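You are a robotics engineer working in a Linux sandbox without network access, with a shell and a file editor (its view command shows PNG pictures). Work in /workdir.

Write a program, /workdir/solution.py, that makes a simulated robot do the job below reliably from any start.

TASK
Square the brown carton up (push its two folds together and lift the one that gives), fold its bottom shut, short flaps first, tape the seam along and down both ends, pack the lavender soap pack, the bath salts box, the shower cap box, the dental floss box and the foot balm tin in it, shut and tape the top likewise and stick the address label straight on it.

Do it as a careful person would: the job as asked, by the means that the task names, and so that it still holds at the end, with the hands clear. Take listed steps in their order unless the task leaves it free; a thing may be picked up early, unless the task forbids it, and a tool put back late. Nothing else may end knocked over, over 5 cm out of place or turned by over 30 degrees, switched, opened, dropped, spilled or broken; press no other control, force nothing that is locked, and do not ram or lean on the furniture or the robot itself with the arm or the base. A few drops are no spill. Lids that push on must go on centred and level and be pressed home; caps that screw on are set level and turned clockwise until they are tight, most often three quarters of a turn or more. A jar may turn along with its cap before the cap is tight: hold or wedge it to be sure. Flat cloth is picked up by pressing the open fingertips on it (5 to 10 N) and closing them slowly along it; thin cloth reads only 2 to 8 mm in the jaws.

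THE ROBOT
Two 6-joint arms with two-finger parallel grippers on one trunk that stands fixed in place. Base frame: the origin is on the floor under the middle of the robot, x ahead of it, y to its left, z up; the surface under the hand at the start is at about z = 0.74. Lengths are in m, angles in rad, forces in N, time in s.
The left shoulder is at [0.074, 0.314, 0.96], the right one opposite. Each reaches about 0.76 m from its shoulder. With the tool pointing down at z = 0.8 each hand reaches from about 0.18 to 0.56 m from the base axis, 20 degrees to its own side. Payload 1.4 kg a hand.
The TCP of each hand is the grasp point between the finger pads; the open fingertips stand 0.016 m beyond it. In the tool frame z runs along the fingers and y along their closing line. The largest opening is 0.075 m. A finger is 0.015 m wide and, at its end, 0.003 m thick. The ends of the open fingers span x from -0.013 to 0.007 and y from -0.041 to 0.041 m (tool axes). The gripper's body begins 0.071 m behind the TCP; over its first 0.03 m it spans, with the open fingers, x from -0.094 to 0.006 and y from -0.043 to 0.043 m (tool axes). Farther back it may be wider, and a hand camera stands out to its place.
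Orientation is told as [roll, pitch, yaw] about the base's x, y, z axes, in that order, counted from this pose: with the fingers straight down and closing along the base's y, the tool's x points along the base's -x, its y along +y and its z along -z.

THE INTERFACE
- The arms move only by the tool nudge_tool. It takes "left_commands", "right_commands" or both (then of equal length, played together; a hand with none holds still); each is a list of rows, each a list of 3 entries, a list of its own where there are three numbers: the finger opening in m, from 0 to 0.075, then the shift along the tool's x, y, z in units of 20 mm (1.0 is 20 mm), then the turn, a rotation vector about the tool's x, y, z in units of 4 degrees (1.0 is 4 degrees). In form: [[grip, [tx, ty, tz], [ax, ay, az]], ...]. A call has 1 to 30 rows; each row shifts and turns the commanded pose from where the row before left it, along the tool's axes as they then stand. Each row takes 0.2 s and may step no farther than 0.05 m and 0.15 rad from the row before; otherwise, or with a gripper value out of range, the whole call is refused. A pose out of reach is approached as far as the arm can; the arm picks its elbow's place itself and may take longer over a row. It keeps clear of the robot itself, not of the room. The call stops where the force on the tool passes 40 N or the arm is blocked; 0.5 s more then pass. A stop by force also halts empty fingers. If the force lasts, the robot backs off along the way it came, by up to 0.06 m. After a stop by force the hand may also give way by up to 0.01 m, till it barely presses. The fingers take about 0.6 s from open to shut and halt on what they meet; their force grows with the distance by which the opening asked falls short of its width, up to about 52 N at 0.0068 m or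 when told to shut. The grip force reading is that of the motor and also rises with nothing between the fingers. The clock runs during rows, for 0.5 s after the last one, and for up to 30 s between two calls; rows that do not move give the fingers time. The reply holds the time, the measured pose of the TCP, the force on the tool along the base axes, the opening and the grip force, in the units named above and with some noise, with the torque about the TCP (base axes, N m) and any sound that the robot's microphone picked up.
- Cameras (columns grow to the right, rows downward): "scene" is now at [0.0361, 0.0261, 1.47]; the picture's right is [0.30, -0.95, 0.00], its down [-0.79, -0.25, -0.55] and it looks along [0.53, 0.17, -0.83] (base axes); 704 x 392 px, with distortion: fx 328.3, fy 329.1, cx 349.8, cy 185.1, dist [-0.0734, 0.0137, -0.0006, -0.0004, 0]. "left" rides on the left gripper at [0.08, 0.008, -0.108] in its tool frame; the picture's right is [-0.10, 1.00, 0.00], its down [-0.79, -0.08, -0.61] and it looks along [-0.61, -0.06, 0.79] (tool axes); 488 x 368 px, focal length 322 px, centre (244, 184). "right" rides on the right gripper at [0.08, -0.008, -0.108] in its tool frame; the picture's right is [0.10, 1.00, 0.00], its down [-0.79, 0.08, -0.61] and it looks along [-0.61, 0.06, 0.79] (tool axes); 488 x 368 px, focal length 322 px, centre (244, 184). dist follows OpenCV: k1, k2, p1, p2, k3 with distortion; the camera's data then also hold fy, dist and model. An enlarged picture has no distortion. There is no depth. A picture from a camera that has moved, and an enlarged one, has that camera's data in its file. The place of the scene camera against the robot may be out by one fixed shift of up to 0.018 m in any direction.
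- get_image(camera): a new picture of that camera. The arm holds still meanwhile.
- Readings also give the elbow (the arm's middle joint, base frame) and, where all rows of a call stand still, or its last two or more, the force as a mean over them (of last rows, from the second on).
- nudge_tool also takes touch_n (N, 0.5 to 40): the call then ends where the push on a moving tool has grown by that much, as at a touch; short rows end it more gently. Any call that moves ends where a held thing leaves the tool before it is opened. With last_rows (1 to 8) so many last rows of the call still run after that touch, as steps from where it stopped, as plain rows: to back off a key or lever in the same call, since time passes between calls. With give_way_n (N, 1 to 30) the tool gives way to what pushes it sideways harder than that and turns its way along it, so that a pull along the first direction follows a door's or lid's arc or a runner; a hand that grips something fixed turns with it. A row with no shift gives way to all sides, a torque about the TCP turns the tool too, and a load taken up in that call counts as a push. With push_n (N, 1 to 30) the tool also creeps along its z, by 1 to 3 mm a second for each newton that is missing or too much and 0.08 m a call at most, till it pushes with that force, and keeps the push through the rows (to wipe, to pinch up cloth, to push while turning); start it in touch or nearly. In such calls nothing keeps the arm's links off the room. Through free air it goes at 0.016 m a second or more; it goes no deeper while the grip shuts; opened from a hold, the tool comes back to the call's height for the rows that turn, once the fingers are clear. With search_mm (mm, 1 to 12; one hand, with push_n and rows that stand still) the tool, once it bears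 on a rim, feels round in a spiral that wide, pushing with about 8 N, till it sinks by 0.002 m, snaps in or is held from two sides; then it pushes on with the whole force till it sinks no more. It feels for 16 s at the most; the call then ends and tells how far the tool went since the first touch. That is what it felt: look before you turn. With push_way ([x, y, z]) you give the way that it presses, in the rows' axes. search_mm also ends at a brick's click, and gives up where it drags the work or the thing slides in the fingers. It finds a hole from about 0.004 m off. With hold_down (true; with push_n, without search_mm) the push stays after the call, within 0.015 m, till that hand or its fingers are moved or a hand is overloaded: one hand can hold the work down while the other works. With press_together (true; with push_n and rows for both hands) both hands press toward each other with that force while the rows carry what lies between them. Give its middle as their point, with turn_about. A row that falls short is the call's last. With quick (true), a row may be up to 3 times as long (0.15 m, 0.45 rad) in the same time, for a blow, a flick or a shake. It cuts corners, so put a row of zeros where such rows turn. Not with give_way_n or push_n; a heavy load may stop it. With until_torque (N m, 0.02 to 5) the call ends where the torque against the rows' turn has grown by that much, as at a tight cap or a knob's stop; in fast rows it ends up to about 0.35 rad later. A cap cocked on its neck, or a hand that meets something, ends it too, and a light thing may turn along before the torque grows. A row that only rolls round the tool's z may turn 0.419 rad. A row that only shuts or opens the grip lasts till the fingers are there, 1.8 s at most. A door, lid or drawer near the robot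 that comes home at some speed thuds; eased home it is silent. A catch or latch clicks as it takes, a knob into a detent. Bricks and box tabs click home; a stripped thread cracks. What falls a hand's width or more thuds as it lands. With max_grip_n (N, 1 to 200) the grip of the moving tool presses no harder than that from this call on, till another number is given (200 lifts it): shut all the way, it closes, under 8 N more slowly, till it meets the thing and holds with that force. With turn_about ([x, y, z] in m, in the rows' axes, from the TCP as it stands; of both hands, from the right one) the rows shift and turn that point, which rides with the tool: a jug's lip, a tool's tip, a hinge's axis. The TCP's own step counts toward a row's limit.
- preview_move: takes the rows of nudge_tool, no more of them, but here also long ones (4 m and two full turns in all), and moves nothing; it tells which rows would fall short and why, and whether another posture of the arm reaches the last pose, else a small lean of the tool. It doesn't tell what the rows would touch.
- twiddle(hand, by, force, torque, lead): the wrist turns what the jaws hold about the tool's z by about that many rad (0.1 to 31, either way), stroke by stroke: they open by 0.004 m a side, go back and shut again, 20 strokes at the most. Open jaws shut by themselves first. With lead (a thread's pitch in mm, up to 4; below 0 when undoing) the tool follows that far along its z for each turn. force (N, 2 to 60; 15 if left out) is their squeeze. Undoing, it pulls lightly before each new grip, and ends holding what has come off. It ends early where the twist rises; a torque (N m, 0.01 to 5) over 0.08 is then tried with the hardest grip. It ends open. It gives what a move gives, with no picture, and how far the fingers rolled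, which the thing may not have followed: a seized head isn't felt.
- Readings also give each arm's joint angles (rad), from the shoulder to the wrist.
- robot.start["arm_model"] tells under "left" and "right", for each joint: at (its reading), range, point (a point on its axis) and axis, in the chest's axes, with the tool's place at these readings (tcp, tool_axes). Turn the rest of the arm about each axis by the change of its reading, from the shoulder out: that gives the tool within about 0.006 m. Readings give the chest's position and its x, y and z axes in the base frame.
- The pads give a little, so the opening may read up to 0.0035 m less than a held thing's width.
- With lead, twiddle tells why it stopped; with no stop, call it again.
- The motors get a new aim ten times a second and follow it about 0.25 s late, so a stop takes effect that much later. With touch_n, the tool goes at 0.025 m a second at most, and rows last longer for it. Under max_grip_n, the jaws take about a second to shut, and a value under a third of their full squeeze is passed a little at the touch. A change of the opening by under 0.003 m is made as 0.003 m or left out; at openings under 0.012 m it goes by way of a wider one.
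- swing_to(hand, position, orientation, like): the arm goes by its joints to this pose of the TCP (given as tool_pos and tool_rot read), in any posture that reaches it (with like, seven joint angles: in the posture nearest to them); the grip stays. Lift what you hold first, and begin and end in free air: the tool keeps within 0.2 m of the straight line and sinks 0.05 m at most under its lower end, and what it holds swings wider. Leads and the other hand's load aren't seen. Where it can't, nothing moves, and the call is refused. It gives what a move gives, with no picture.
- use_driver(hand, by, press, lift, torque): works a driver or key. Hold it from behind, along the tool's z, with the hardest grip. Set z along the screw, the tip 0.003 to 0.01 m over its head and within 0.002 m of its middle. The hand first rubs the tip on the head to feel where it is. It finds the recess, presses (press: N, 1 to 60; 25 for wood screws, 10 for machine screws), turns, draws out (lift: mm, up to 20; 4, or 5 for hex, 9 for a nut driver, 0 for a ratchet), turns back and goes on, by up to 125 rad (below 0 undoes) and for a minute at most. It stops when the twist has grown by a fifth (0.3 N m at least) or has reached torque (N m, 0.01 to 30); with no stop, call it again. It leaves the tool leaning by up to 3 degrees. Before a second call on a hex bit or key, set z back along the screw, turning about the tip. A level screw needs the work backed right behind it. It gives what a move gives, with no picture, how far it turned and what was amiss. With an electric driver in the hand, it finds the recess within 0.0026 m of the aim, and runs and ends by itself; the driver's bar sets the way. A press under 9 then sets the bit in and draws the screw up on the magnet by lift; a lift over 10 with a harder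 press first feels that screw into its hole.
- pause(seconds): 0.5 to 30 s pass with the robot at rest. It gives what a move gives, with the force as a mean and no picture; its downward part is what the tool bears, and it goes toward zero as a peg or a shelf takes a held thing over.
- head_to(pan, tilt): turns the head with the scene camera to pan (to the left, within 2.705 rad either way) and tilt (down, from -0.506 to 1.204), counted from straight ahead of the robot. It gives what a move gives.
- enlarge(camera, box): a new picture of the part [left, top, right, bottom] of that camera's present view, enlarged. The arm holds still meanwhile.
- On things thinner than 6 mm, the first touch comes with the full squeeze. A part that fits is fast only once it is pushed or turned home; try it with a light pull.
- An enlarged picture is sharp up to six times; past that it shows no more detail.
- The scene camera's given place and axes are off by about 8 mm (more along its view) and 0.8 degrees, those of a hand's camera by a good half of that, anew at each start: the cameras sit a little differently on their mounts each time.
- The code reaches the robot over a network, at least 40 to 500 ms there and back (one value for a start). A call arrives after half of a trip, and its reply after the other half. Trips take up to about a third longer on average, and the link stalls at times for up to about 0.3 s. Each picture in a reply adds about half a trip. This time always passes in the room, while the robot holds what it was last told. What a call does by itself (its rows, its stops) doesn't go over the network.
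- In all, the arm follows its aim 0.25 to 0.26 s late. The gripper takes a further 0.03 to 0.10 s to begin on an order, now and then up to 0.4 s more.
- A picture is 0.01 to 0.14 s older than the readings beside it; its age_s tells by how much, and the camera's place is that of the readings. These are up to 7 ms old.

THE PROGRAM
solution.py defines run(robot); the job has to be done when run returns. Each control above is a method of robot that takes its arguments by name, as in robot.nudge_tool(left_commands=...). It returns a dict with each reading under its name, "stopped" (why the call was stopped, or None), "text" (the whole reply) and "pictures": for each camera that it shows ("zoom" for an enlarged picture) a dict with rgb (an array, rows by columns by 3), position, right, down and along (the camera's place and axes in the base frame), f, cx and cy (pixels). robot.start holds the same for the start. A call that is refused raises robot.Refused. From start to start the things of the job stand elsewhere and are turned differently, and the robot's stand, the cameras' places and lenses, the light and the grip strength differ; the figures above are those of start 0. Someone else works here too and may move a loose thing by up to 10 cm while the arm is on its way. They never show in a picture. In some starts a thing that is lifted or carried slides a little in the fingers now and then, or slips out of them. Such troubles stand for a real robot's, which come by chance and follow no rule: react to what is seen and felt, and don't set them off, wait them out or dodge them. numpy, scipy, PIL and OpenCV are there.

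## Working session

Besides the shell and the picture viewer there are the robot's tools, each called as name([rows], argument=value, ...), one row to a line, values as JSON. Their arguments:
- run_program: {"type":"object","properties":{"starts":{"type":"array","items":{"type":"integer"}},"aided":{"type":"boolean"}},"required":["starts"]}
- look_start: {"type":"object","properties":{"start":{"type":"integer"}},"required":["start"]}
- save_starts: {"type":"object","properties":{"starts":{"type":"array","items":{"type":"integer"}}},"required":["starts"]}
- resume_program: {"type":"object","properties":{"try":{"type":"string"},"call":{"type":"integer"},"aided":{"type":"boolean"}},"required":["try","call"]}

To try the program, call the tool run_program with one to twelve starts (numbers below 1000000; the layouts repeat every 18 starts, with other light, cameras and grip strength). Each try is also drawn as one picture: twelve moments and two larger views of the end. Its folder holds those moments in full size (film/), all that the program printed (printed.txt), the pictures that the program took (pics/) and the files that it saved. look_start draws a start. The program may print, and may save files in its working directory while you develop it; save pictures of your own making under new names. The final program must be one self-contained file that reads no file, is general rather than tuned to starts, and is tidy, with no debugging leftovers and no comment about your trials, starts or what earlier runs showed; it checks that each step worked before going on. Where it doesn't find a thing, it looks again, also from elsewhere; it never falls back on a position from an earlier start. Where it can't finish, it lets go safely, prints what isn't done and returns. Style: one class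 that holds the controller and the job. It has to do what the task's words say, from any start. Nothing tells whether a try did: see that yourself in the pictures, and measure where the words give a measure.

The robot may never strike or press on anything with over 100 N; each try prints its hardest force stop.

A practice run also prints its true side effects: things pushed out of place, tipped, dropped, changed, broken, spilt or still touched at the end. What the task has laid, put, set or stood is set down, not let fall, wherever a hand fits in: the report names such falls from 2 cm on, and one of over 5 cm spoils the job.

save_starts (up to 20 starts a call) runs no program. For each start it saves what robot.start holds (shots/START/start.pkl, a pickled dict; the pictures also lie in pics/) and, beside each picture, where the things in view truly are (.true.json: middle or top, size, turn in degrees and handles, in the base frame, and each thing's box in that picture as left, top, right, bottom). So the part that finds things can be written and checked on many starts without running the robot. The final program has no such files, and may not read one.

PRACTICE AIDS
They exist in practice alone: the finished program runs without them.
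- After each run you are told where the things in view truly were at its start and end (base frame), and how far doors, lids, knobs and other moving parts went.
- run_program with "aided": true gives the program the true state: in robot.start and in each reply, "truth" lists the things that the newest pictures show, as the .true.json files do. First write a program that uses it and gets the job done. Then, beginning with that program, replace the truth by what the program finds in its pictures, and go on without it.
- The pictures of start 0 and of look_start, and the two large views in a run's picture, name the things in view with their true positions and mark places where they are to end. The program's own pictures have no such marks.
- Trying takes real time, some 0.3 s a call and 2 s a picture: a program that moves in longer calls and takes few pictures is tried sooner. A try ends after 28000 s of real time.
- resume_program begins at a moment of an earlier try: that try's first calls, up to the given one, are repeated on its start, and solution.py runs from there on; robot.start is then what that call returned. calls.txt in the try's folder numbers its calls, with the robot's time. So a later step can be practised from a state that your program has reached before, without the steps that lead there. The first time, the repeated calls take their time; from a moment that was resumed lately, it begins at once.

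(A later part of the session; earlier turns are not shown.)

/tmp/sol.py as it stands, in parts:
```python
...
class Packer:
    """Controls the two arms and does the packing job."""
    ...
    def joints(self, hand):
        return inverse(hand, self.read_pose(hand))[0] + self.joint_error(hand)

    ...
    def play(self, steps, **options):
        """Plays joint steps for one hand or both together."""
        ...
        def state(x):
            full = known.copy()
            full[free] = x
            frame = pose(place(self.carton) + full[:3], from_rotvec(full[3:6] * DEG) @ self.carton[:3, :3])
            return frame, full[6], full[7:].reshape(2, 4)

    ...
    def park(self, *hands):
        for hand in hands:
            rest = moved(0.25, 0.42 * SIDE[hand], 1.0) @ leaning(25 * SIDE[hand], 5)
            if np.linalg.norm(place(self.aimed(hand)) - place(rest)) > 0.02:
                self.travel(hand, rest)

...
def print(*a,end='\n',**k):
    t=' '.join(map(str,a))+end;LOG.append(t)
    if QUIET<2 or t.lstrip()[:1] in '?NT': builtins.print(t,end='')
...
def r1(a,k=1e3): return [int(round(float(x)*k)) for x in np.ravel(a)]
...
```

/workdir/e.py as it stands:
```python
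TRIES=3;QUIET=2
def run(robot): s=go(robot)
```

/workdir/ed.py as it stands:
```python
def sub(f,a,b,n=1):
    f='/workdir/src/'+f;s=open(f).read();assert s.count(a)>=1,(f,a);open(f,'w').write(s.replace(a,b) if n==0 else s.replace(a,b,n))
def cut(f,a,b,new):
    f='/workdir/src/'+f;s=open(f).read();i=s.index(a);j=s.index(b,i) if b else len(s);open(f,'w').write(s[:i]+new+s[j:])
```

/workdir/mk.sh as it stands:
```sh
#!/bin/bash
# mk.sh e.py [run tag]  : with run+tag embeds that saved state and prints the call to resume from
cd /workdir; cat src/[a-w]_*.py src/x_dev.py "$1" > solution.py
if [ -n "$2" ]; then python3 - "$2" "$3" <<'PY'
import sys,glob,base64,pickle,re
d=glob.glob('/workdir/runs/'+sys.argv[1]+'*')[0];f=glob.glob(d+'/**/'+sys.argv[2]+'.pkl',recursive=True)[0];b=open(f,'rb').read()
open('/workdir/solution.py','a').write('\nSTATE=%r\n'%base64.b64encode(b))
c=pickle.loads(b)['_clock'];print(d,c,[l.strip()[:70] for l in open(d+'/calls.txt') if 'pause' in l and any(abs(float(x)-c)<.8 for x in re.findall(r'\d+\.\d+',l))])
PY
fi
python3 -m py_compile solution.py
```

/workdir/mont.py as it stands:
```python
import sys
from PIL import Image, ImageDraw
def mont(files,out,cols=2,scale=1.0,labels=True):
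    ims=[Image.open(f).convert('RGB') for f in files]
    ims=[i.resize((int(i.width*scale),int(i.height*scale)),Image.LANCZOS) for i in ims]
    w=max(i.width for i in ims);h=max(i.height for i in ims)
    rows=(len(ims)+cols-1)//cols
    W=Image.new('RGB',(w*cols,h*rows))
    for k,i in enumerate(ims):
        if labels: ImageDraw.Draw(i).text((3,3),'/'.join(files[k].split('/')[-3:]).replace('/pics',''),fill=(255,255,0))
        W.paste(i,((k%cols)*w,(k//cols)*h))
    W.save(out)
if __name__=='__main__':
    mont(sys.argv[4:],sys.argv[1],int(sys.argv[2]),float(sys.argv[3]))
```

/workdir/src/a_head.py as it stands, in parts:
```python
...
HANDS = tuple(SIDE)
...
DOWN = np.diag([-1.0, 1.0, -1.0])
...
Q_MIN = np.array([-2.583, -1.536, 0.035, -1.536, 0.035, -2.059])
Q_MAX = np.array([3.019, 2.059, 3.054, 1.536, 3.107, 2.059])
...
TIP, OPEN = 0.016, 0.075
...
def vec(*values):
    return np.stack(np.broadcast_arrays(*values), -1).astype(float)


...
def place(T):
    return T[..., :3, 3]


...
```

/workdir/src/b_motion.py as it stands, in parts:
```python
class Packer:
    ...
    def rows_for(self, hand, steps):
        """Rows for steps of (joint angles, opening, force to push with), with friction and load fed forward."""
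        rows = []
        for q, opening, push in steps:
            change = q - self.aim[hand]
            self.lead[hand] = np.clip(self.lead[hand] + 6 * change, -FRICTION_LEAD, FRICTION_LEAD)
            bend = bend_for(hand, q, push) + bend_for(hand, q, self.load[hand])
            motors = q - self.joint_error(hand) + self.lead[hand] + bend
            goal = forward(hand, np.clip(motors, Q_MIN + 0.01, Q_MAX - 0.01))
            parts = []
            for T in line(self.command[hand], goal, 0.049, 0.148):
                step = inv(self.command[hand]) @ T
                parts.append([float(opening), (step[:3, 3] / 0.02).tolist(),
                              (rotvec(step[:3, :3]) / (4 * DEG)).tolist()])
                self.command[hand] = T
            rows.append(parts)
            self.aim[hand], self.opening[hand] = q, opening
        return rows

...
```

run_program(starts=[0,5], aided=true)

```text
start 0: the program ran to its end; ended at 721 s after 343 calls; force stops 0; side effects: pc carton back top is still touched; picture: runs/092_start0/film.png
truly, at the start (base frame, m): lavender soap pack middle [0.359, 0.228, 0.754], turned 113.0 degrees; brown carton inside top [0.49, 0.038, 0.818], turned -108.0 degrees; bath salts box middle [0.518, 0.205, 0.759], turned 156.0 degrees; shower cap box middle [0.473, 0.339, 0.751], turned -20.0 degrees; dental floss box middle [0.552, 0.435, 0.75], turned 173.0 degrees; foot balm tin middle [0.433, 0.469, 0.752], turned 113.0 degrees; brown carton back bottom flap middle [0.401, -0.091, 0.751], turned to 0.0 degrees (shut 90.0, open 0.0); brown carton front bottom flap middle [0.447, 0.051, 0.742], turned to 0.0 degrees (shut 90.0, open 0.0); brown carton back wall middle [0.486, -0.119, 0.751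], turned to 178.0 degrees (shut 90.0, open 0.0); brown carton left bottom flap middle [0.462, 0.084, 0.748], turned to 0.0 degrees (shut 90.0, open 0.0); brown carton left wall middle [0.543, 0.057, 0.748], turned to 2.0 degrees (shut 90.0, open 0.0); brown carton back top flap middle [0.57, -0.146, 0.751], turned to 0.0 degrees (shut 90.0, open 0.0); wall lamp plug middle [0.598, 0.612, 1.122], turned -90.0 degrees; brown carton front top flap middle [0.616, -0.004, 0.742], turned to 0.0 degrees (shut 90.0, open 0.0); blue tape gun middle [0.476, -0.358, 0.769], turned 10.0 degrees; brown carton left top flap middle [0.624, 0.031, 0.748], turned to 0.0 degrees (shut 90.0, open 0.0)
truly, at the end (base frame, m): brown carton middle [0.36, 0.013, 0.792], turned 41.0 degrees; lavender soap pack middle [0.406, -0.098, 0.761], turned -135.0 degrees; brown carton inside top [0.411, -0.045, 0.748], turned 41.0 degrees; bath salts box middle [0.474, -0.031, 0.766], turned -139.0 degrees; shower cap box middle [0.473, 0.339, 0.751], turned -20.0 degrees; dental floss box middle [0.552, 0.435, 0.75], turned 173.0 degrees; foot balm tin middle [0.433, 0.469, 0.752], turned 113.0 degrees; address label middle [0.709, -0.209, 0.815], turned -85.0 degrees; brown carton back top flap middle [0.465, -0.099, 0.881], turned to 1.7 degrees (shut 90.0, open 0.0); brown carton left top flap middle [0.33, -0.116, 0.877], turned to 2.6 degrees (shut 90.0, open 0.0); brown carton front top flap middle [0.361, 0.012, 0.881], turned to 1.5 degrees (shut 90.0, open 0.0); brown carton right top flap middle [0.496, 0.03, 0.877], turned to 1.2 degrees (shut 90.0, open 0.0); brown carton back wall middle [0.465, -0.099, 0.792], turned to 92.2 degrees (shut 90.0, open 0.0); brown carton left wall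 middle [0.329, -0.117, 0.792], turned to 87.8 degrees (shut 90.0, open 0.0); brown carton back bottom flap middle [0.44, -0.071, 0.742], turned to 90.3 degrees (shut 90.0, open 0.0); brown carton left bottom flap middle [0.356, -0.091, 0.746], turned to 90.0 degrees (shut 90.0, open 0.0)
truly, parts that move: brown carton back bottom flap turns from 90 (shut) to 0 (open) degrees: 0 at the start, -77.1 to 90.5 on the way, 90.3 at the end; brown carton front bottom flap turns from 90 (shut) to 0 (open) degrees: 0 at the start, -11.7 to 90.4 on the way, 90.2 at the end; brown carton back wall turns from 90 (shut) to 0 (open) degrees: 178 at the start, 45 to 178 on the way, 92.2 at the end; brown carton left bottom flap turns from 90 (shut) to 0 (open) degrees: 0 at the start, -0.3 to 154.7 on the way, 90 at the end; brown carton left wall turns from 90 (shut) to 0 (open) degrees: 2 at the start, 2 to 135 on the way, 87.8 at the end; brown carton back top flap turns from 90 (shut) to 0 (open) degrees: 0 at the start, -2.4 to 2.6 on the way, 1.7 at the end; brown carton front top flap turns from 90 (shut) to 0 (open) degrees: 0 at the start, -4.2 to 4 on the way, 1.5 at the end; brown carton left top flap turns from 90 (shut) to 0 (open) degrees: 0 at the start, -0.2 to 16.3 on the way, 2.6 at the end
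? step 9 the bath salts box is not in the carton pack:2058
?desync right [-13, -35, -34, -111, 91, -32]
? step 9 the right arm has not followed its command pack:2037 find:971 views:965 travel:865
?desync right [-20, -30, -67, -231, 32, -6]
? step 9 the right arm has not followed its command pack:2037 find:971 views:965 travel:865

start 5: the program ran to its end; ended at 880 s after 341 calls; force stops 0; side effects: none; picture: runs/092_start5/film.png
truly, at the start (base frame, m): lavender soap pack middle [0.336, 0.112, 0.754], turned -93.0 degrees; brown carton inside top [0.309, -0.075, 0.818], turned -93.0 degrees; bath salts box middle [0.435, 0.38, 0.759], turned 28.0 degrees; shower cap box middle [0.503, 0.182, 0.751], turned -86.0 degrees; dental floss box middle [0.486, 0.281, 0.75], turned 60.0 degrees; foot balm tin middle [0.368, 0.215, 0.752], turned -22.0 degrees; brown carton front bottom flap middle [0.265, -0.073, 0.742], turned to 0.0 degrees (shut 90.0, open 0.0); brown carton back wall middle [0.345, -0.228, 0.751], turned to 178.0 degrees (shut 90.0, open 0.0); brown carton left wall middle [0.355, -0.043, 0.748], turned to 2.0 degrees (shut 90.0, open 0.0); brown carton left bottom flap middle [0.27, -0.038, 0.748], turned to 0.0 degrees (shut 90.0, open 0.0); brown carton back bottom flap middle [0.257, -0.223, 0.751], turned to 0.0 degrees (shut 90.0, open 0.0); brown carton front top flap middle [0.442, -0.083, 0.742], turned to 0.0 degrees (shut 90.0, open 0.0); brown carton left top flap middle [0.44, -0.047, 0.748], turned to 0.0 degrees (shut 90.0, open 0.0); brown carton back top flap middle [0.434, -0.232, 0.751], turned to 0.0 degrees (shut 90.0, open 0.0); wall lamp plug middle [0.548, 0.512, 1.122], turned -90.0 degrees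; blue tape gun middle [0.504, -0.464, 0.769], turned -10.0 degrees
truly, at the end (base frame, m): brown carton middle [0.402, -0.114, 0.866], turned -153.0 degrees; lavender soap pack middle [0.336, 0.112, 0.754], turned -93.0 degrees; brown carton inside top [0.436, -0.183, 0.911], turned -153.0 degrees; bath salts box middle [0.435, 0.38, 0.759], turned 28.0 degrees; shower cap box middle [0.503, 0.182, 0.751], turned -86.0 degrees; dental floss box middle [0.486, 0.281, 0.75], turned 60.0 degrees; foot balm tin middle [0.368, 0.215, 0.752], turned -22.0 degrees; address label middle [0.694, -0.202, 0.815], turned -69.0 degrees; brown carton right wall middle [0.334, -0.235, 0.866], turned to 87.4 degrees (shut 90.0, open 0.0); brown carton right bottom flap middle [0.368, -0.219, 0.911], turned to 93.3 degrees (shut 90.0, open 0.0); brown carton back bottom flap middle [0.448, -0.22, 0.917], turned to 90.4 degrees (shut 90.0, open 0.0); brown carton back wall middle [0.465, -0.254, 0.866], turned to 92.6 degrees (shut 90.0, open 0.0); brown carton right top flap middle [0.334, -0.234, 0.781], turned to 1.4 degrees (shut 90.0, open 0.0); brown carton front bottom flap middle [0.419, -0.149, 0.917], turned to 90.3 degrees (shut 90.0, open 0.0); wall lamp plug middle [0.548, 0.512, 1.122], turned -90.0 degrees; brown carton back top flap middle [0.463, -0.25, 0.778], turned to 7.3 degrees (shut 90.0, open 0.0)
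truly, parts that move: brown carton front bottom flap turns from 90 (shut) to 0 (open) degrees: 0 at the start, -13.8 to 90.4 on the way, 90.3 at the end; brown carton back wall turns from 90 (shut) to 0 (open) degrees: 178 at the start, 45 to 178 on the way, 92.6 at the end; brown carton left wall turns from 90 (shut) to 0 (open) degrees: 2 at the start, 2 to 135 on the way, 87.4 at the end; brown carton left bottom flap turns from 90 (shut) to 0 (open) degrees: 0 at the start, -0.1 to 153.1 on the way, 92.5 at the end; brown carton back bottom flap turns from 90 (shut) to 0 (open) degrees: 0 at the start, -87.1 to 90.4 on the way, 90.4 at the end; brown carton front top flap turns from 90 (shut) to 0 (open) degrees: 0 at the start, -1.1 to 18.6 on the way, -1 at the end; brown carton left top flap turns from 90 (shut) to 0 (open) degrees: 0 at the start, -1.3 to 1.4 on the way, 1.4 at the end; brown carton back top flap turns from 90 (shut) to 0 (open) degrees: 0 at the start, -19.2 to 17.9 on the way, 7.3 at the end
? step 6 the tape does not cover the seam tape:1934
?desync right [-19, -69, -17, 43, 82, -1]
? step 6 the right arm has not followed its command tape:1914 arrange:1586 slide:1258 travel:865
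?desync left [48, 18, 37, -19, 45, 35]
?look again 0.03984934141785598
?look again 0.010776501938037412
?look again 0.010679185484255914
? step 6 there is no place on the table where the arms can work on the carton tape:1914 arrange:1588
```

```bash
cd /workdir && cat > lg.sh <<'E'
#!/bin/bash
# lg.sh RUN[_startN] [from-step [to-step]] : log
f=$(ls -d /workdir/runs/$1* | head -1)/log.txt; sed -n "/^# ${2:-1} /,/^# ${3:-99} /p" $f | sed 's/0, 0, 0, 0\]/]/; s/ front \[.*//; s/, /,/g; s/  */ /g' | grep -v '^$' | grep -v "${X:-^flap\|^seen}" | cut -c1-${W:-200}
E
W=220 ./lg.sh 092_start0 7 | head -40; echo; W=900 ./lg.sh 092_start5 6 | head -22
```

```text
# 7 turning the carton over t=506 cpu=47
!end [4] right 2 -1 [ 0.03 48.82 0.39 -0.28 -57.35 -0.05 -0.45 -37.86 0.49 -0.01 -50.5 ]
!hold [ 0.05 -0.02 -168.85 7.27 -130.08] [15]
MOVED brown carton [8,-7,1,0,0] ease_off:1696 turn_over:1753
!survey [391,-286,854] [177,90] [2,0,-1,-1,90,90,90,90] [93]
!upright [13] 0 [ -0.07 -0.69 -28.43 0.43 -0.07 -50.84]
MOVED brown carton [0,0,0,-5,0] travel:859 take_flap:1594 turn_over:1767
!cmdgap [170,10,81] leave_flap 1609
MOVED brown carton [-9,-4,-1,0,-1] leave_flap:1609 turn_over:1768
left l[-73,-79,100]F[0,0,-1]w2.5 r[137,101,49]F[1,0,-1]w24.5 C[316,-293,853]y5t87 
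!survey [419,-73,792] [-136,90] [1,6,1,2,90,90,90,90] [88]
# 8 packing the lavender soap pack t=584 cpu=57
!here [0.796] [10]
found lavender s [351,225,112] [-8,-3,-1] 16
!pack lavender soap pack [-98.17 0.6 -6.89 6.63 17.9 -9.42 0.01 -0.01 1.35 0.43] [10]
found lavender l [351,228,112] [-8,0,-1] 12
down l[32,32,26]F[0,0,0]w49.9 r[362,134,251]F[0,0,-1]w24.5 C[372,-16,792]y44t90 
!in [41] ([32,40,13],-132.0,0)
# 9 packing the bath salts box t=610 cpu=58
!here [0.567] [10]
found bath s [510,201,-25] [-8,-4,-1] 28
!pack bath salts box [-20.4 0.58 37.82 0.16 17.12 -2.8 -0. -0.02 1.89 0.2 ] [11]
found bath l [507,204,-26] [-11,-1,-2] 26
down l[-59,29,31]F[0,0,1]w44.6 r[362,134,251]F[0,0,-1]w24.5 C[372,-16,792]y44t90 
!in [0] ([-63,34,18],-136.0,0)
? step 9 the bath salts box is not in the carton pack:2058
!cmdgap [510,10,148] let_go 2167
!survey [418,-72,792] [-136,92] [-1,2,0,2,90,90,90,90] [100]
!here [0.433] [10]
?desync right [-13,-35,-34,-111,91,-32]
? step 9 the right arm has not followed its command pack:2037 find:971 views:965 travel:865
!cmdgap [267,10,108] let_go 2167
!survey [418,-72,792] [-136,92] [-2,2,0,2,90,90,90,90] [100]
!here [0.358] [10]
~ [1,-1,3,-2,-2,-1]MOVED brown carton [-7,21,-1,-2,0] travel:859 views:965 find:971
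MOVED lavender soap pack [-11,18,0,-2,0] travel:859 views:965 find:971
MOVED bath salts box [-11,17,0,-3,0] travel:859 views:965 find:971
MOVED brown carton [-5,9,0,-1,0] travel:859 views:965 find:971
MOVED lavender soap pack [-6,8,0,-1,0] travel:859 views:965 find:971
MOVED bath salts box [-5,8,0,-1,0] travel:859 views:965 find:971

# 6 taping the bottom t=355 cpu=24
!here [86.603 74.384 0.041 57.782 15.35 25.266 -0.061 39.485 -0.079 0.036 18.661 30.826 76.4 ] [-37]
!there [ 0.454 -0.176 149.916 86.453 78.254 0.037 83.657 38. 29.75 -0.071 34.696 -0.076 0.043 -57.383 43.716 97.931] [-1]
!drag [68,75,59,-341] left 2 [-67,430,-111,453,-177] [-1,61,45]
MOVED brown carton [-5,3,-1,1,2] grip:708 take_flap:1596 drag:1641
!survey [448,-180,866] [149,88] [41,93,38,93,] [95]
!here [ 93.862 83.575 0.036 84.288 17.095 36.62 -0.041 44.84 -0.001 0.018 -60.853 53.059 77.03 ] [1]
!there [ 0.438 -0.164 150.593 89.5 71.423 0.042 88.666 32.08 32.77 -0.056 34.071 0.009 0.023 -60.901 54.878 74.362] [1]
found gun r [428,-605,-131] [-28,-14,-3] 40
~ [0,-1,3,-2,1,0]!survey [448,-181,866] [150,88] [90,93,90,93,] [110,15]
shut l[59,-2,45]F[4,0,18]w34.6 r[-185,335,-48]F[-1,0,-1]w21.8 C[503,-100,866]y152t90 RBF=93.6 
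~ [1,1,0,3,2,0][ 140 1 -55 t 5 2 6 ][ 128 1 -52 t 4 1 9 ][ 123 0 -52 t 3 0 10 ][ 122 -1 -50 t 2 0 12 ][ 121 -1 -50 t 2 0 12 ][ 119 -1 -51 t 1 1 12 ][ 119 -1 -39 t 1 1 13 rip][ 120 0 -33 t 1 2 11 rip][ 120 0 -24 t 1 2 10 ][ 122 0 -22 t 0 2 9 ][ 124 -2 -14 t 0 2 10 ][ 125 -1 -12 t 0 3 8 ][ 126 0 -5 t 0 4 8 ][ 125 2 -7 t 0 4 6 ][ 124 -2 -1 t 0 2 8 ][ 122 2 6 t 0 3 9 ][ 95 3 14 t 0 2 7 ][ 87 2 13 t 31 0 2 ][ 88 1 13 t 33 -1 2 rip][ 87 1 11 t 33 -2 1 ][ 88 0 10 t 30 -2 1 ][ 86 0 11 t 25 -2 1 ][ 81 -1 11 t 18 -2 1 ][ 70 -1 11 t 10 -2 0 rip][ 53 0 11 t 3 -2 0 rip]~ [-1,1,-3,1,-1,0]hold l[3,-19,61]F[1,0,12]w39.1 r[-60,-24,244]F[-1,-2,5]w21.8 C[503,-101,866]y152t90 RBF=93.6 
[ 29 -2 11 t -4 -2 0 rip][ 24 -6 11 t -7 0 0 ][ 22 -12 11 t -13 3 0 ][ 15 -19 11 t -21 10 0 ]MOVED brown carton [-8,-4,-1,-1,0] roll:1895 run_tape:1959 tape:1928
[ 4 -24 19 t -28 17 0 ][ -54 6 9 t -35 24 0 snap,rip][ -71 14 9 t -28 21 0 ][ -76 11 8 t -21 14 0 ][ -83 7 7 t -13 7 0 ][ -87 2 7 t -6 3 0 rip][ -87 1 9 t -2 1 0 ][ -89 -1 10 t -1 0 0 ][ -92 0 11 t -1 1 0 ][ -97 0 11 t -2 1 0 ][ -102 1 11 t -3 1 0 ][ -106 -1 11 t -3 1 0 ][ -111 0 11 t -3 1 0 ][ -114 0 11 t -2 1 0 ][ -118 0 11 t -2 1 0 ][ -122 2 10 t -2 1 0 ]!cmdgap [124,190,7] roll 1895
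[ -136 5 -3 t -2 0 0 ]!cmdgap [133,174,7] roll 1895
[ -136 -3 -13 t -2 -3 0 ][ -136 0 -15 t -3 -1 22 rip][ -132 0 -15 t -3 -1 21 ]MOVED brown carton [6,-1,0,2,0] roll:1895 run_tape:1962 tape:1928
[ -127 -1 -16 t -2 -1 17 ][ -127 -1 -29 t -1 -1 12 rip][ -126 -2 -44 t -1 0 8 rip][ -125 -2 -57 t -1 1 7 ][ -125 -3 -57 t -1 2 7 ][ -123 -3 -58 t 0 4 7 ][ -125 2 -56 t 0 6 7 snap][ -125 2 -55 t 0 5 7 ][ -126 3 -55 t 0 3 6 ][ -127 2 -55 t 0 2 5 ][ -130 1 -58 t 0 0 4 ][ -140 -3 -60 t 0 0 4 ][ -151 -4 -62 t 0 2 6 ]cut l[2,-17,60]F[0,0,12]w39.1 r[233,-26,250]F[0,-4,-1]w21.8 C[502,-104,866]y152t90 RBF=93.6 
MOVED brown carton [-17,8,0,-3,0] ease_off:1696 tape:1929
!survey [427,-174,866] [147,88] [90,93,90,93,] [94]
!taped [27,25,27,26,25,27,11,10,10,10,10,10,11,26,26,27,26,27,27,26,26]
? step 6 the tape does not cover the seam tape:1934
!cmdgap [513,10,162] let_go 2167
```

```bash
cd /workdir && ls runs/092_start0/pics/*left.png | tail -5; ls runs/092_start0/pics/*.png | tail -22 | tr '\n' ' ' | sed 's/runs.092_start0.pics.//g'
```

```text
runs/092_start0/pics/340_left.png
runs/092_start0/pics/356_left.png
runs/092_start0/pics/359_left.png
runs/092_start0/pics/381_left.png
runs/092_start0/pics/383_left.png
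340_left.png 341_zoom.png 348_zoom.png 349_zoom.png 350_zoom.png 351_zoom.png 352_zoom.png 353_zoom.png 356_left.png 359_left.png 363_right.png 366_zoom.png 374_zoom.png 375_zoom.png 376_zoom.png 377_zoom.png 378_zoom.png 379_zoom.png 381_left.png 383_left.png 386_right.png 390_zoom.png 
```

```bash
cd /workdir && python3 mont.py v/a.png 3 0.7 runs/092_start0/pics/{340_left,341_zoom,348_zoom,363_right,366_zoom,390_zoom}.png
```

```text
(no output)
```

View /workdir/v/a.png

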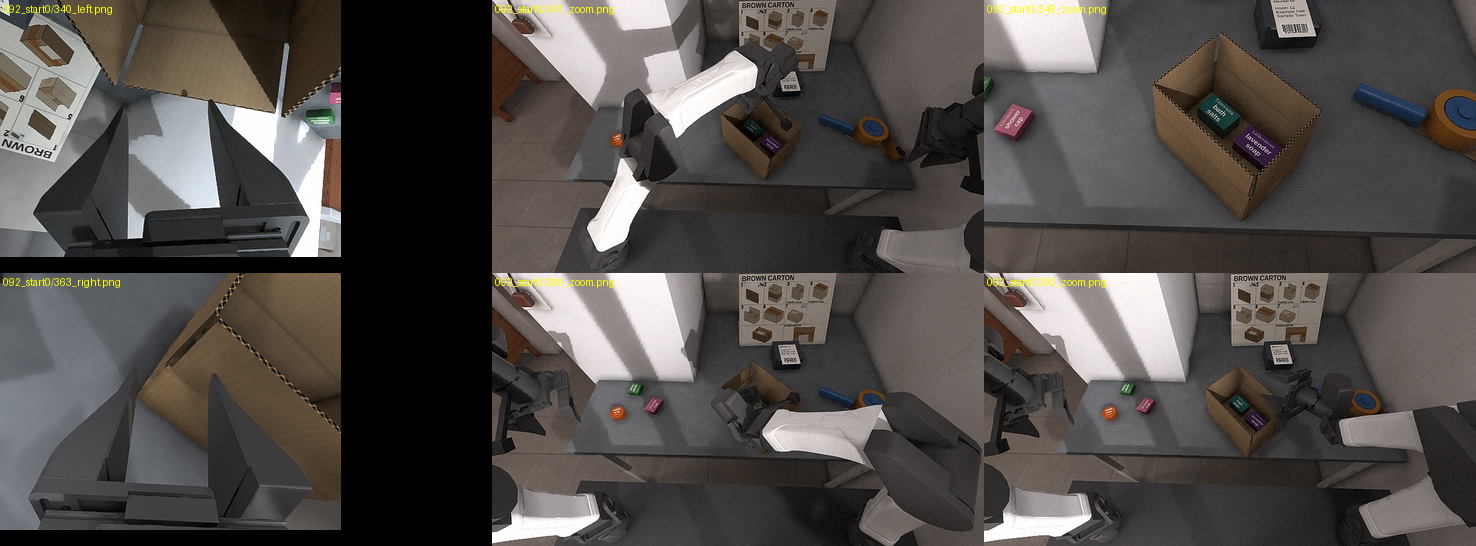

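```bash
cd /workdir && cat > e2.py <<'E'
def run(robot):
    s=Packer(robot);s.park(*HANDS);h='right';q0=s.aim[h].copy()
    def off(): return r1(s.joints(h)-s.aim[h])
    def sync():
        T=s.command[h];t=s.state['clock']
        s.state.update(robot.swing_to(hand=h,position=place(T).tolist(),orientation=Rotation.from_matrix(T[:3,:3]@DOWN).as_euler('xyz').tolist(),like=s.state[h+'_joint angles']))
        return round(s.state['clock']-t,1)
    print(r1(q0),off(),sync(),off())
    base=vec(0.3,0.3,1.5,0.2,1.57,0)
    for j,L in((3,Q_MAX),(3,Q_MIN),(4,Q_MAX),(4,Q_MIN),(5,Q_MAX),(5,Q_MIN)):
        out=[]
        for m in(.011,.03):
            q=base.copy();q[j]=L[j]-m*np.sign(L[j]-base[j])
            s.play({h:[(x,.04,None) for x in np.linspace(s.aim[h],base,8)]});a=off()
            s.play({h:[(x,.04,None) for x in list(np.linspace(base,q,16))+[q]*3]});b=off()[j]
            s.play({h:[(x,.04,None) for x in list(np.linspace(q,base,16))+[base]*3]});c=off();sync();d=off()
            out.append((b,c,d))
        print(j,L[j],str(out).replace(' ',''))
E
./mk.sh e2.py
```

```text
(no output)
```

run_program(starts=[4], aided=true)

```text
start 4: the program crashed; ended at 0 s after 1 calls; force stops 0; side effects: none; picture: runs/093_start4/film.png
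truly, at the start (base frame, m): lavender soap pack middle [0.452, 0.09, 0.754], turned 168.0 degrees; brown carton inside top [0.483, -0.123, 0.818], turned -110.0 degrees; bath salts box middle [0.505, 0.294, 0.759], turned 38.0 degrees; shower cap box middle [0.504, 0.202, 0.751], turned -28.0 degrees; dental floss box middle [0.374, 0.248, 0.75], turned -8.0 degrees; foot balm tin middle [0.4, 0.169, 0.752], turned -94.0 degrees; brown carton back bottom flap middle [0.389, -0.248, 0.751], turned to 0.0 degrees (shut 90.0, open 0.0); brown carton front bottom flap middle [0.441, -0.107, 0.742], turned to 0.0 degrees (shut 90.0, open 0.0); brown carton left bottom flap middle [0.457, -0.076, 0.748], turned to 0.0 degrees (shut 90.0, open 0.0); brown carton back wall middle [0.472, -0.279, 0.751], turned to 178.0 degrees (shut 90.0, open 0.0); brown carton left wall middle [0.537, -0.105, 0.748], turned to 2.0 degrees (shut 90.0, open 0.0); wall lamp plug middle [0.598, 0.462, 1.122], turned -90.0 degrees; brown carton back top flap middle [0.555, -0.31, 0.751], turned to 0.0 degrees (shut 90.0, open 0.0); brown carton front top flap middle [0.608, -0.169, 0.742], turned to 0.0 degrees (shut 90.0, open 0.0); brown carton left top flap middle [0.616, -0.135, 0.748], turned to 0.0 degrees (shut 90.0, open 0.0)
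truly, at the end (base frame, m): lavender soap pack middle [0.452, 0.09, 0.754], turned 168.0 degrees; brown carton inside top [0.483, -0.123, 0.818], turned -110.0 degrees; bath salts box middle [0.505, 0.294, 0.759], turned 38.0 degrees; shower cap box middle [0.504, 0.202, 0.751], turned -28.0 degrees; dental floss box middle [0.374, 0.248, 0.75], turned -8.0 degrees; foot balm tin middle [0.4, 0.169, 0.752], turned -94.0 degrees; brown carton back bottom flap middle [0.389, -0.248, 0.751], turned to 0.0 degrees (shut 90.0, open 0.0); brown carton front bottom flap middle [0.441, -0.107, 0.742], turned to 0.0 degrees (shut 90.0, open 0.0); brown carton left bottom flap middle [0.457, -0.076, 0.748], turned to 0.0 degrees (shut 90.0, open 0.0); brown carton back wall middle [0.472, -0.279, 0.751], turned to 178.0 degrees (shut 90.0, open 0.0); brown carton left wall middle [0.537, -0.105, 0.748], turned to 2.0 degrees (shut 90.0, open 0.0); wall lamp plug middle [0.598, 0.462, 1.122], turned -90.0 degrees; brown carton back top flap middle [0.555, -0.31, 0.751], turned to 0.0 degrees (shut 90.0, open 0.0); brown carton front top flap middle [0.608, -0.169, 0.742], turned to 0.0 degrees (shut 90.0, open 0.0); brown carton left top flap middle [0.616, -0.135, 0.748], turned to 0.0 degrees (shut 90.0, open 0.0)
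truly, parts that move: brown carton back bottom flap turns from 90 (shut) to 0 (open) degrees: 0 at the start, 0 to 0 on the way, 0 at the end; brown carton front bottom flap turns from 90 (shut) to 0 (open) degrees: 0 at the start, 0 to 0 on the way, 0 at the end; brown carton left bottom flap turns from 90 (shut) to 0 (open) degrees: 0 at the start, 0 to 0 on the way, 0 at the end; brown carton back wall turns from 90 (shut) to 0 (open) degrees: 178 at the start, 178 to 178 on the way, 178 at the end; brown carton left wall turns from 90 (shut) to 0 (open) degrees: 2 at the start, 2 to 2 on the way, 2 at the end; brown carton back top flap turns from 90 (shut) to 0 (open) degrees: 0 at the start, 0 to 0 on the way, 0 at the end; brown carton front top flap turns from 90 (shut) to 0 (open) degrees: 0 at the start, 0 to 0 on the way, 0 at the end; brown carton left top flap turns from 90 (shut) to 0 (open) degrees: 0 at the start, 0 to 0 on the way, 0 at the end
Traceback (most recent call last):
  File "solution.py", line 2291, in run
    s=Packer(robot);s.park(*HANDS);h='right';q0=s.aim[h].copy()
                    ~~~~~~^^^^^^^^
  File "solution.py", line 1195, in park
    self.travel(hand, rest)
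    ~~~~~~~~~~~^^^^^^^^^^^^
  File "solution.py", line 859, in travel
    self.play({hand: [(one, opening, None) for one in path]})
    ~~~~~~~~~^^^^^^^^^^^^^^^^^^^^^^^^^^^^^^^^^^^^^^^^^^^^^^^^
  File "solution.py", line 690, in play
    self.state.update(self.robot.nudge_tool(**commands, **options))
                      ~~~~~~~~~~~~~~~~~~~~~^^^^^^^^^^^^^^^^^^^^^^^
Refused: 0.0751 is not a number from 0 to 0.075
```

```bash
cd /workdir && python3 - <<'E'
from ed import *
sub('b_motion.py',"parts.append([float(opening), ","parts.append([float(np.clip(opening, 0, OPEN)), ")
E
./mk.sh e2.py
```

```text
(no output)
```

resume_program(try="093_start4", call=0, aided=true)

```text
refused: try: one of 081_start7, 082_start7, 083_start7, 085_start0, 086_start0, 087_start0, 088_start0, 089_start0, 090_start0, 091_start0, 092_start0, 092_start5
```

resume_program(try="092_start5", call=1)

```text
start 5: the program crashed; ended at 2 s after 0 calls; force stops 0; side effects: none; picture: runs/094_start5/film.png
truly, at the start (base frame, m): lavender soap pack middle [0.336, 0.112, 0.754], turned -93.0 degrees; brown carton inside top [0.309, -0.075, 0.818], turned -93.0 degrees; bath salts box middle [0.435, 0.38, 0.759], turned 28.0 degrees; shower cap box middle [0.503, 0.182, 0.751], turned -86.0 degrees; dental floss box middle [0.486, 0.281, 0.75], turned 60.0 degrees; foot balm tin middle [0.368, 0.215, 0.752], turned -22.0 degrees; brown carton front bottom flap middle [0.265, -0.073, 0.742], turned to 0.0 degrees (shut 90.0, open 0.0); brown carton back wall middle [0.345, -0.228, 0.751], turned to 178.0 degrees (shut 90.0, open 0.0); brown carton left wall middle [0.355, -0.043, 0.748], turned to 2.0 degrees (shut 90.0, open 0.0); brown carton left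 bottom flap middle [0.27, -0.038, 0.748], turned to 0.0 degrees (shut 90.0, open 0.0); brown carton back bottom flap middle [0.257, -0.223, 0.751], turned to 0.0 degrees (shut 90.0, open 0.0); brown carton front top flap middle [0.442, -0.083, 0.742], turned to 0.0 degrees (shut 90.0, open 0.0); brown carton left top flap middle [0.44, -0.047, 0.748], turned to 0.0 degrees (shut 90.0, open 0.0); brown carton back top flap middle [0.434, -0.232, 0.751], turned to 0.0 degrees (shut 90.0, open 0.0); wall lamp plug middle [0.548, 0.512, 1.122], turned -90.0 degrees; blue tape gun middle [0.504, -0.464, 0.769], turned -10.0 degrees
truly, at the end (base frame, m): lavender soap pack middle [0.336, 0.112, 0.754], turned -93.0 degrees; brown carton inside top [0.309, -0.075, 0.818], turned -93.0 degrees; bath salts box middle [0.435, 0.38, 0.759], turned 28.0 degrees; shower cap box middle [0.503, 0.182, 0.751], turned -86.0 degrees; dental floss box middle [0.486, 0.281, 0.75], turned 60.0 degrees; foot balm tin middle [0.368, 0.215, 0.752], turned -22.0 degrees; brown carton front bottom flap middle [0.265, -0.073, 0.742], turned to 0.0 degrees (shut 90.0, open 0.0); brown carton back wall middle [0.345, -0.228, 0.751], turned to 178.0 degrees (shut 90.0, open 0.0); brown carton left wall middle [0.355, -0.043, 0.748], turned to 2.0 degrees (shut 90.0, open 0.0); brown carton left bottom flap middle [0.27, -0.038, 0.748], turned to 0.0 degrees (shut 90.0, open 0.0); brown carton back bottom flap middle [0.257, -0.223, 0.751], turned to 0.0 degrees (shut 90.0, open 0.0); brown carton front top flap middle [0.442, -0.083, 0.742], turned to 0.0 degrees (shut 90.0, open 0.0); brown carton left top flap middle [0.44, -0.047, 0.748], turned to 0.0 degrees (shut 90.0, open 0.0);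 brown carton back top flap middle [0.434, -0.232, 0.751], turned to 0.0 degrees (shut 90.0, open 0.0); wall lamp plug middle [0.548, 0.512, 1.122], turned -90.0 degrees; blue tape gun middle [0.504, -0.464, 0.769], turned -10.0 degrees
truly, parts that move: brown carton front bottom flap turns from 90 (shut) to 0 (open) degrees: 0 at the start, 0 to 0 on the way, 0 at the end; brown carton back wall turns from 90 (shut) to 0 (open) degrees: 178 at the start, 178 to 178 on the way, 178 at the end; brown carton left wall turns from 90 (shut) to 0 (open) degrees: 2 at the start, 2 to 2 on the way, 2 at the end; brown carton left bottom flap turns from 90 (shut) to 0 (open) degrees: 0 at the start, 0 to 0 on the way, 0 at the end; brown carton back bottom flap turns from 90 (shut) to 0 (open) degrees: 0 at the start, 0 to 0 on the way, 0 at the end; brown carton front top flap turns from 90 (shut) to 0 (open) degrees: 0 at the start, 0 to 0 on the way, 0 at the end; brown carton left top flap turns from 90 (shut) to 0 (open) degrees: 0 at the start, 0 to 0 on the way, 0 at the end; brown carton back top flap turns from 90 (shut) to 0 (open) degrees: 0 at the start, 0 to 0 on the way, 0 at the end
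Traceback (most recent call last):
  File "solution.py", line 2291, in run
    s=Packer(robot);s.park(*HANDS);h='right';q0=s.aim[h].copy()
  File "solution.py", line 618, in __init__
    self.mounts = {hand: inv(self.read_pose(hand)) @ camera_pose(self.state['pictures'][hand]) for hand in HANDS}
                                                                 ~~~~~~~~~~~~~~~~~~~~~~^^^^^^
KeyError: 'left'
```

```bash
cd /workdir && tail -20 solution.py | cut -c1-160 && grep -n "np.clip(opening" src/b_motion.py
```

```text
def resume(robot):
    s=Packer.__new__(Packer);s.robot=robot;s.state=dict(robot.start);s.random=np.random.default_rng(0);s.dload();return s
def run(robot):
    s=Packer(robot);s.park(*HANDS);h='right';q0=s.aim[h].copy()
    def off(): return r1(s.joints(h)-s.aim[h])
    def sync():
        T=s.command[h];t=s.state['clock']
        s.state.update(robot.swing_to(hand=h,position=place(T).tolist(),orientation=Rotation.from_matrix(T[:3,:3]@DOWN).as_euler('xyz').tolist(),like=s.state[h+
        return round(s.state['clock']-t,1)
    print(r1(q0),off(),sync(),off())
    base=vec(0.3,0.3,1.5,0.2,1.57,0)
    for j,L in((3,Q_MAX),(3,Q_MIN),(4,Q_MAX),(4,Q_MIN),(5,Q_MAX),(5,Q_MIN)):
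        out=[]
        for m in(.011,.03):
            q=base.copy();q[j]=L[j]-m*np.sign(L[j]-base[j])
            s.play({h:[(x,.04,None) for x in np.linspace(s.aim[h],base,8)]});a=off()
            s.play({h:[(x,.04,None) for x in list(np.linspace(base,q,16))+[q]*3]});b=off()[j]
            s.play({h:[(x,.04,None) for x in list(np.linspace(q,base,16))+[base]*3]});c=off();sync();d=off()
            out.append((b,c,d))
        print(j,L[j],str(out).replace(' ',''))
68:                parts.append([float(np.clip(opening, 0, OPEN)), (step[:3, 3] / 0.02).tolist(),
```

run_program(starts=[4], aided=true)

```text
start 4: the program ran to its end; ended at 150 s after 51 calls; force stops 0; side effects: none; picture: runs/095_start4/film.png
truly, at the start (base frame, m): lavender soap pack middle [0.452, 0.09, 0.754], turned 168.0 degrees; brown carton inside top [0.483, -0.123, 0.818], turned -110.0 degrees; bath salts box middle [0.505, 0.294, 0.759], turned 38.0 degrees; shower cap box middle [0.504, 0.202, 0.751], turned -28.0 degrees; dental floss box middle [0.374, 0.248, 0.75], turned -8.0 degrees; foot balm tin middle [0.4, 0.169, 0.752], turned -94.0 degrees; brown carton back bottom flap middle [0.389, -0.248, 0.751], turned to 0.0 degrees (shut 90.0, open 0.0); brown carton front bottom flap middle [0.441, -0.107, 0.742], turned to 0.0 degrees (shut 90.0, open 0.0); brown carton left bottom flap middle [0.457, -0.076, 0.748], turned to 0.0 degrees (shut 90.0, open 0.0); brown carton back wall middle [0.472, -0.279, 0.751], turned to 178.0 degrees (shut 90.0, open 0.0); brown carton left wall middle [0.537, -0.105, 0.748], turned to 2.0 degrees (shut 90.0, open 0.0); wall lamp plug middle [0.598, 0.462, 1.122], turned -90.0 degrees; brown carton back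 top flap middle [0.555, -0.31, 0.751], turned to 0.0 degrees (shut 90.0, open 0.0); brown carton front top flap middle [0.608, -0.169, 0.742], turned to 0.0 degrees (shut 90.0, open 0.0); brown carton left top flap middle [0.616, -0.135, 0.748], turned to 0.0 degrees (shut 90.0, open 0.0)
truly, at the end (base frame, m): lavender soap pack middle [0.452, 0.09, 0.754], turned 168.0 degrees; brown carton inside top [0.483, -0.123, 0.818], turned -110.0 degrees; bath salts box middle [0.505, 0.294, 0.759], turned 38.0 degrees; shower cap box middle [0.504, 0.202, 0.751], turned -28.0 degrees; dental floss box middle [0.374, 0.248, 0.75], turned -8.0 degrees; foot balm tin middle [0.4, 0.169, 0.752], turned -94.0 degrees; address label middle [0.714, -0.321, 0.815], turned -95.0 degrees; brown carton left top flap middle [0.616, -0.135, 0.748], turned to 0.0 degrees (shut 90.0, open 0.0); brown carton left wall middle [0.537, -0.105, 0.748], turned to 2.0 degrees (shut 90.0, open 0.0); brown carton front top flap middle [0.608, -0.169, 0.742], turned to 0.0 degrees (shut 90.0, open 0.0); brown carton left bottom flap middle [0.457, -0.076, 0.748], turned to 0.0 degrees (shut 90.0, open 0.0); brown carton front bottom flap middle [0.441, -0.107, 0.742], turned to 0.0 degrees (shut 90.0, open 0.0); brown carton back top flap middle [0.555, -0.31, 0.751], turned to 0.0 degrees (shut 90.0, open 0.0); brown carton back wall middle [0.472, -0.279, 0.751], turned to 178.0 degrees (shut 90.0, open 0.0); wall lamp plug middle [0.598, 0.462, 1.122], turned -90.0 degrees; label feeder middle [0.74, -0.324, 0.777], turned -95.0 degrees
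truly, parts that move: brown carton back bottom flap turns from 90 (shut) to 0 (open) degrees: 0 at the start, 0 to 0 on the way, 0 at the end; brown carton front bottom flap turns from 90 (shut) to 0 (open) degrees: 0 at the start, 0 to 0 on the way, 0 at the end; brown carton left bottom flap turns from 90 (shut) to 0 (open) degrees: 0 at the start, 0 to 0 on the way, 0 at the end; brown carton back wall turns from 90 (shut) to 0 (open) degrees: 178 at the start, 178 to 178 on the way, 178 at the end; brown carton left wall turns from 90 (shut) to 0 (open) degrees: 2 at the start, 2 to 2 on the way, 2 at the end; brown carton back top flap turns from 90 (shut) to 0 (open) degrees: 0 at the start, 0 to 0 on the way, 0 at the end; brown carton front top flap turns from 90 (shut) to 0 (open) degrees: 0 at the start, 0 to 0 on the way, 0 at the end; brown carton left top flap turns from 90 (shut) to 0 (open) degrees: 0 at the start, 0 to 0 on the way, 0 at the end
[-549, -89, 1756, 1388, 1561, -113] [-3, 0, 5, -1, 10, -5] 0.9 [-4, 0, 5, 3, 11, -5]
!cmdgap [480, 10, 140] run 2304
3 1.536 [(-9,[3,8,-13,8,9,7],[4,8,-13,7,8,8]),(-1,[2,9,-13,3,8,4],[3,8,-13,-1,7,4])]
!cmdgap [480, 10, 140] run 2304
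3 -1.536 [(9,[4,7,-9,8,2,6],[6,9,-11,8,2,6]),(-3,[5,9,-9,5,1,8],[4,9,-8,4,0,8])]
!cmdgap [480, 10, 140] run 2304
4 3.107 [(-13,[6,6,-2,7,6,5],[5,5,0,3,6,5]),(-2,[6,5,-5,5,4,4],[5,5,-5,6,3,3])]
!cmdgap [388, 10, 140] run 2304
4 0.035 [(9,[5,10,-7,15,-5,3],[4,12,-9,16,-6,2]),(1,[5,11,-12,13,-1,4],[5,11,-12,13,-1,4])]
!cmdgap [461, 10, 140] run 2304
5 2.059 [(-4,[5,12,-11,13,5,-1],[5,12,-11,13,5,-1]),(4,[5,11,-7,9,6,-2],[5,11,-7,9,6,-2])]
!cmdgap [480, 10, 140] run 2304
5 -2.059 [(6,[5,10,-6,12,6,0],[5,10,-7,12,6,0]),(-3,[5,11,-7,9,6,-2],[5,11,-7,9,6,-2])]
```

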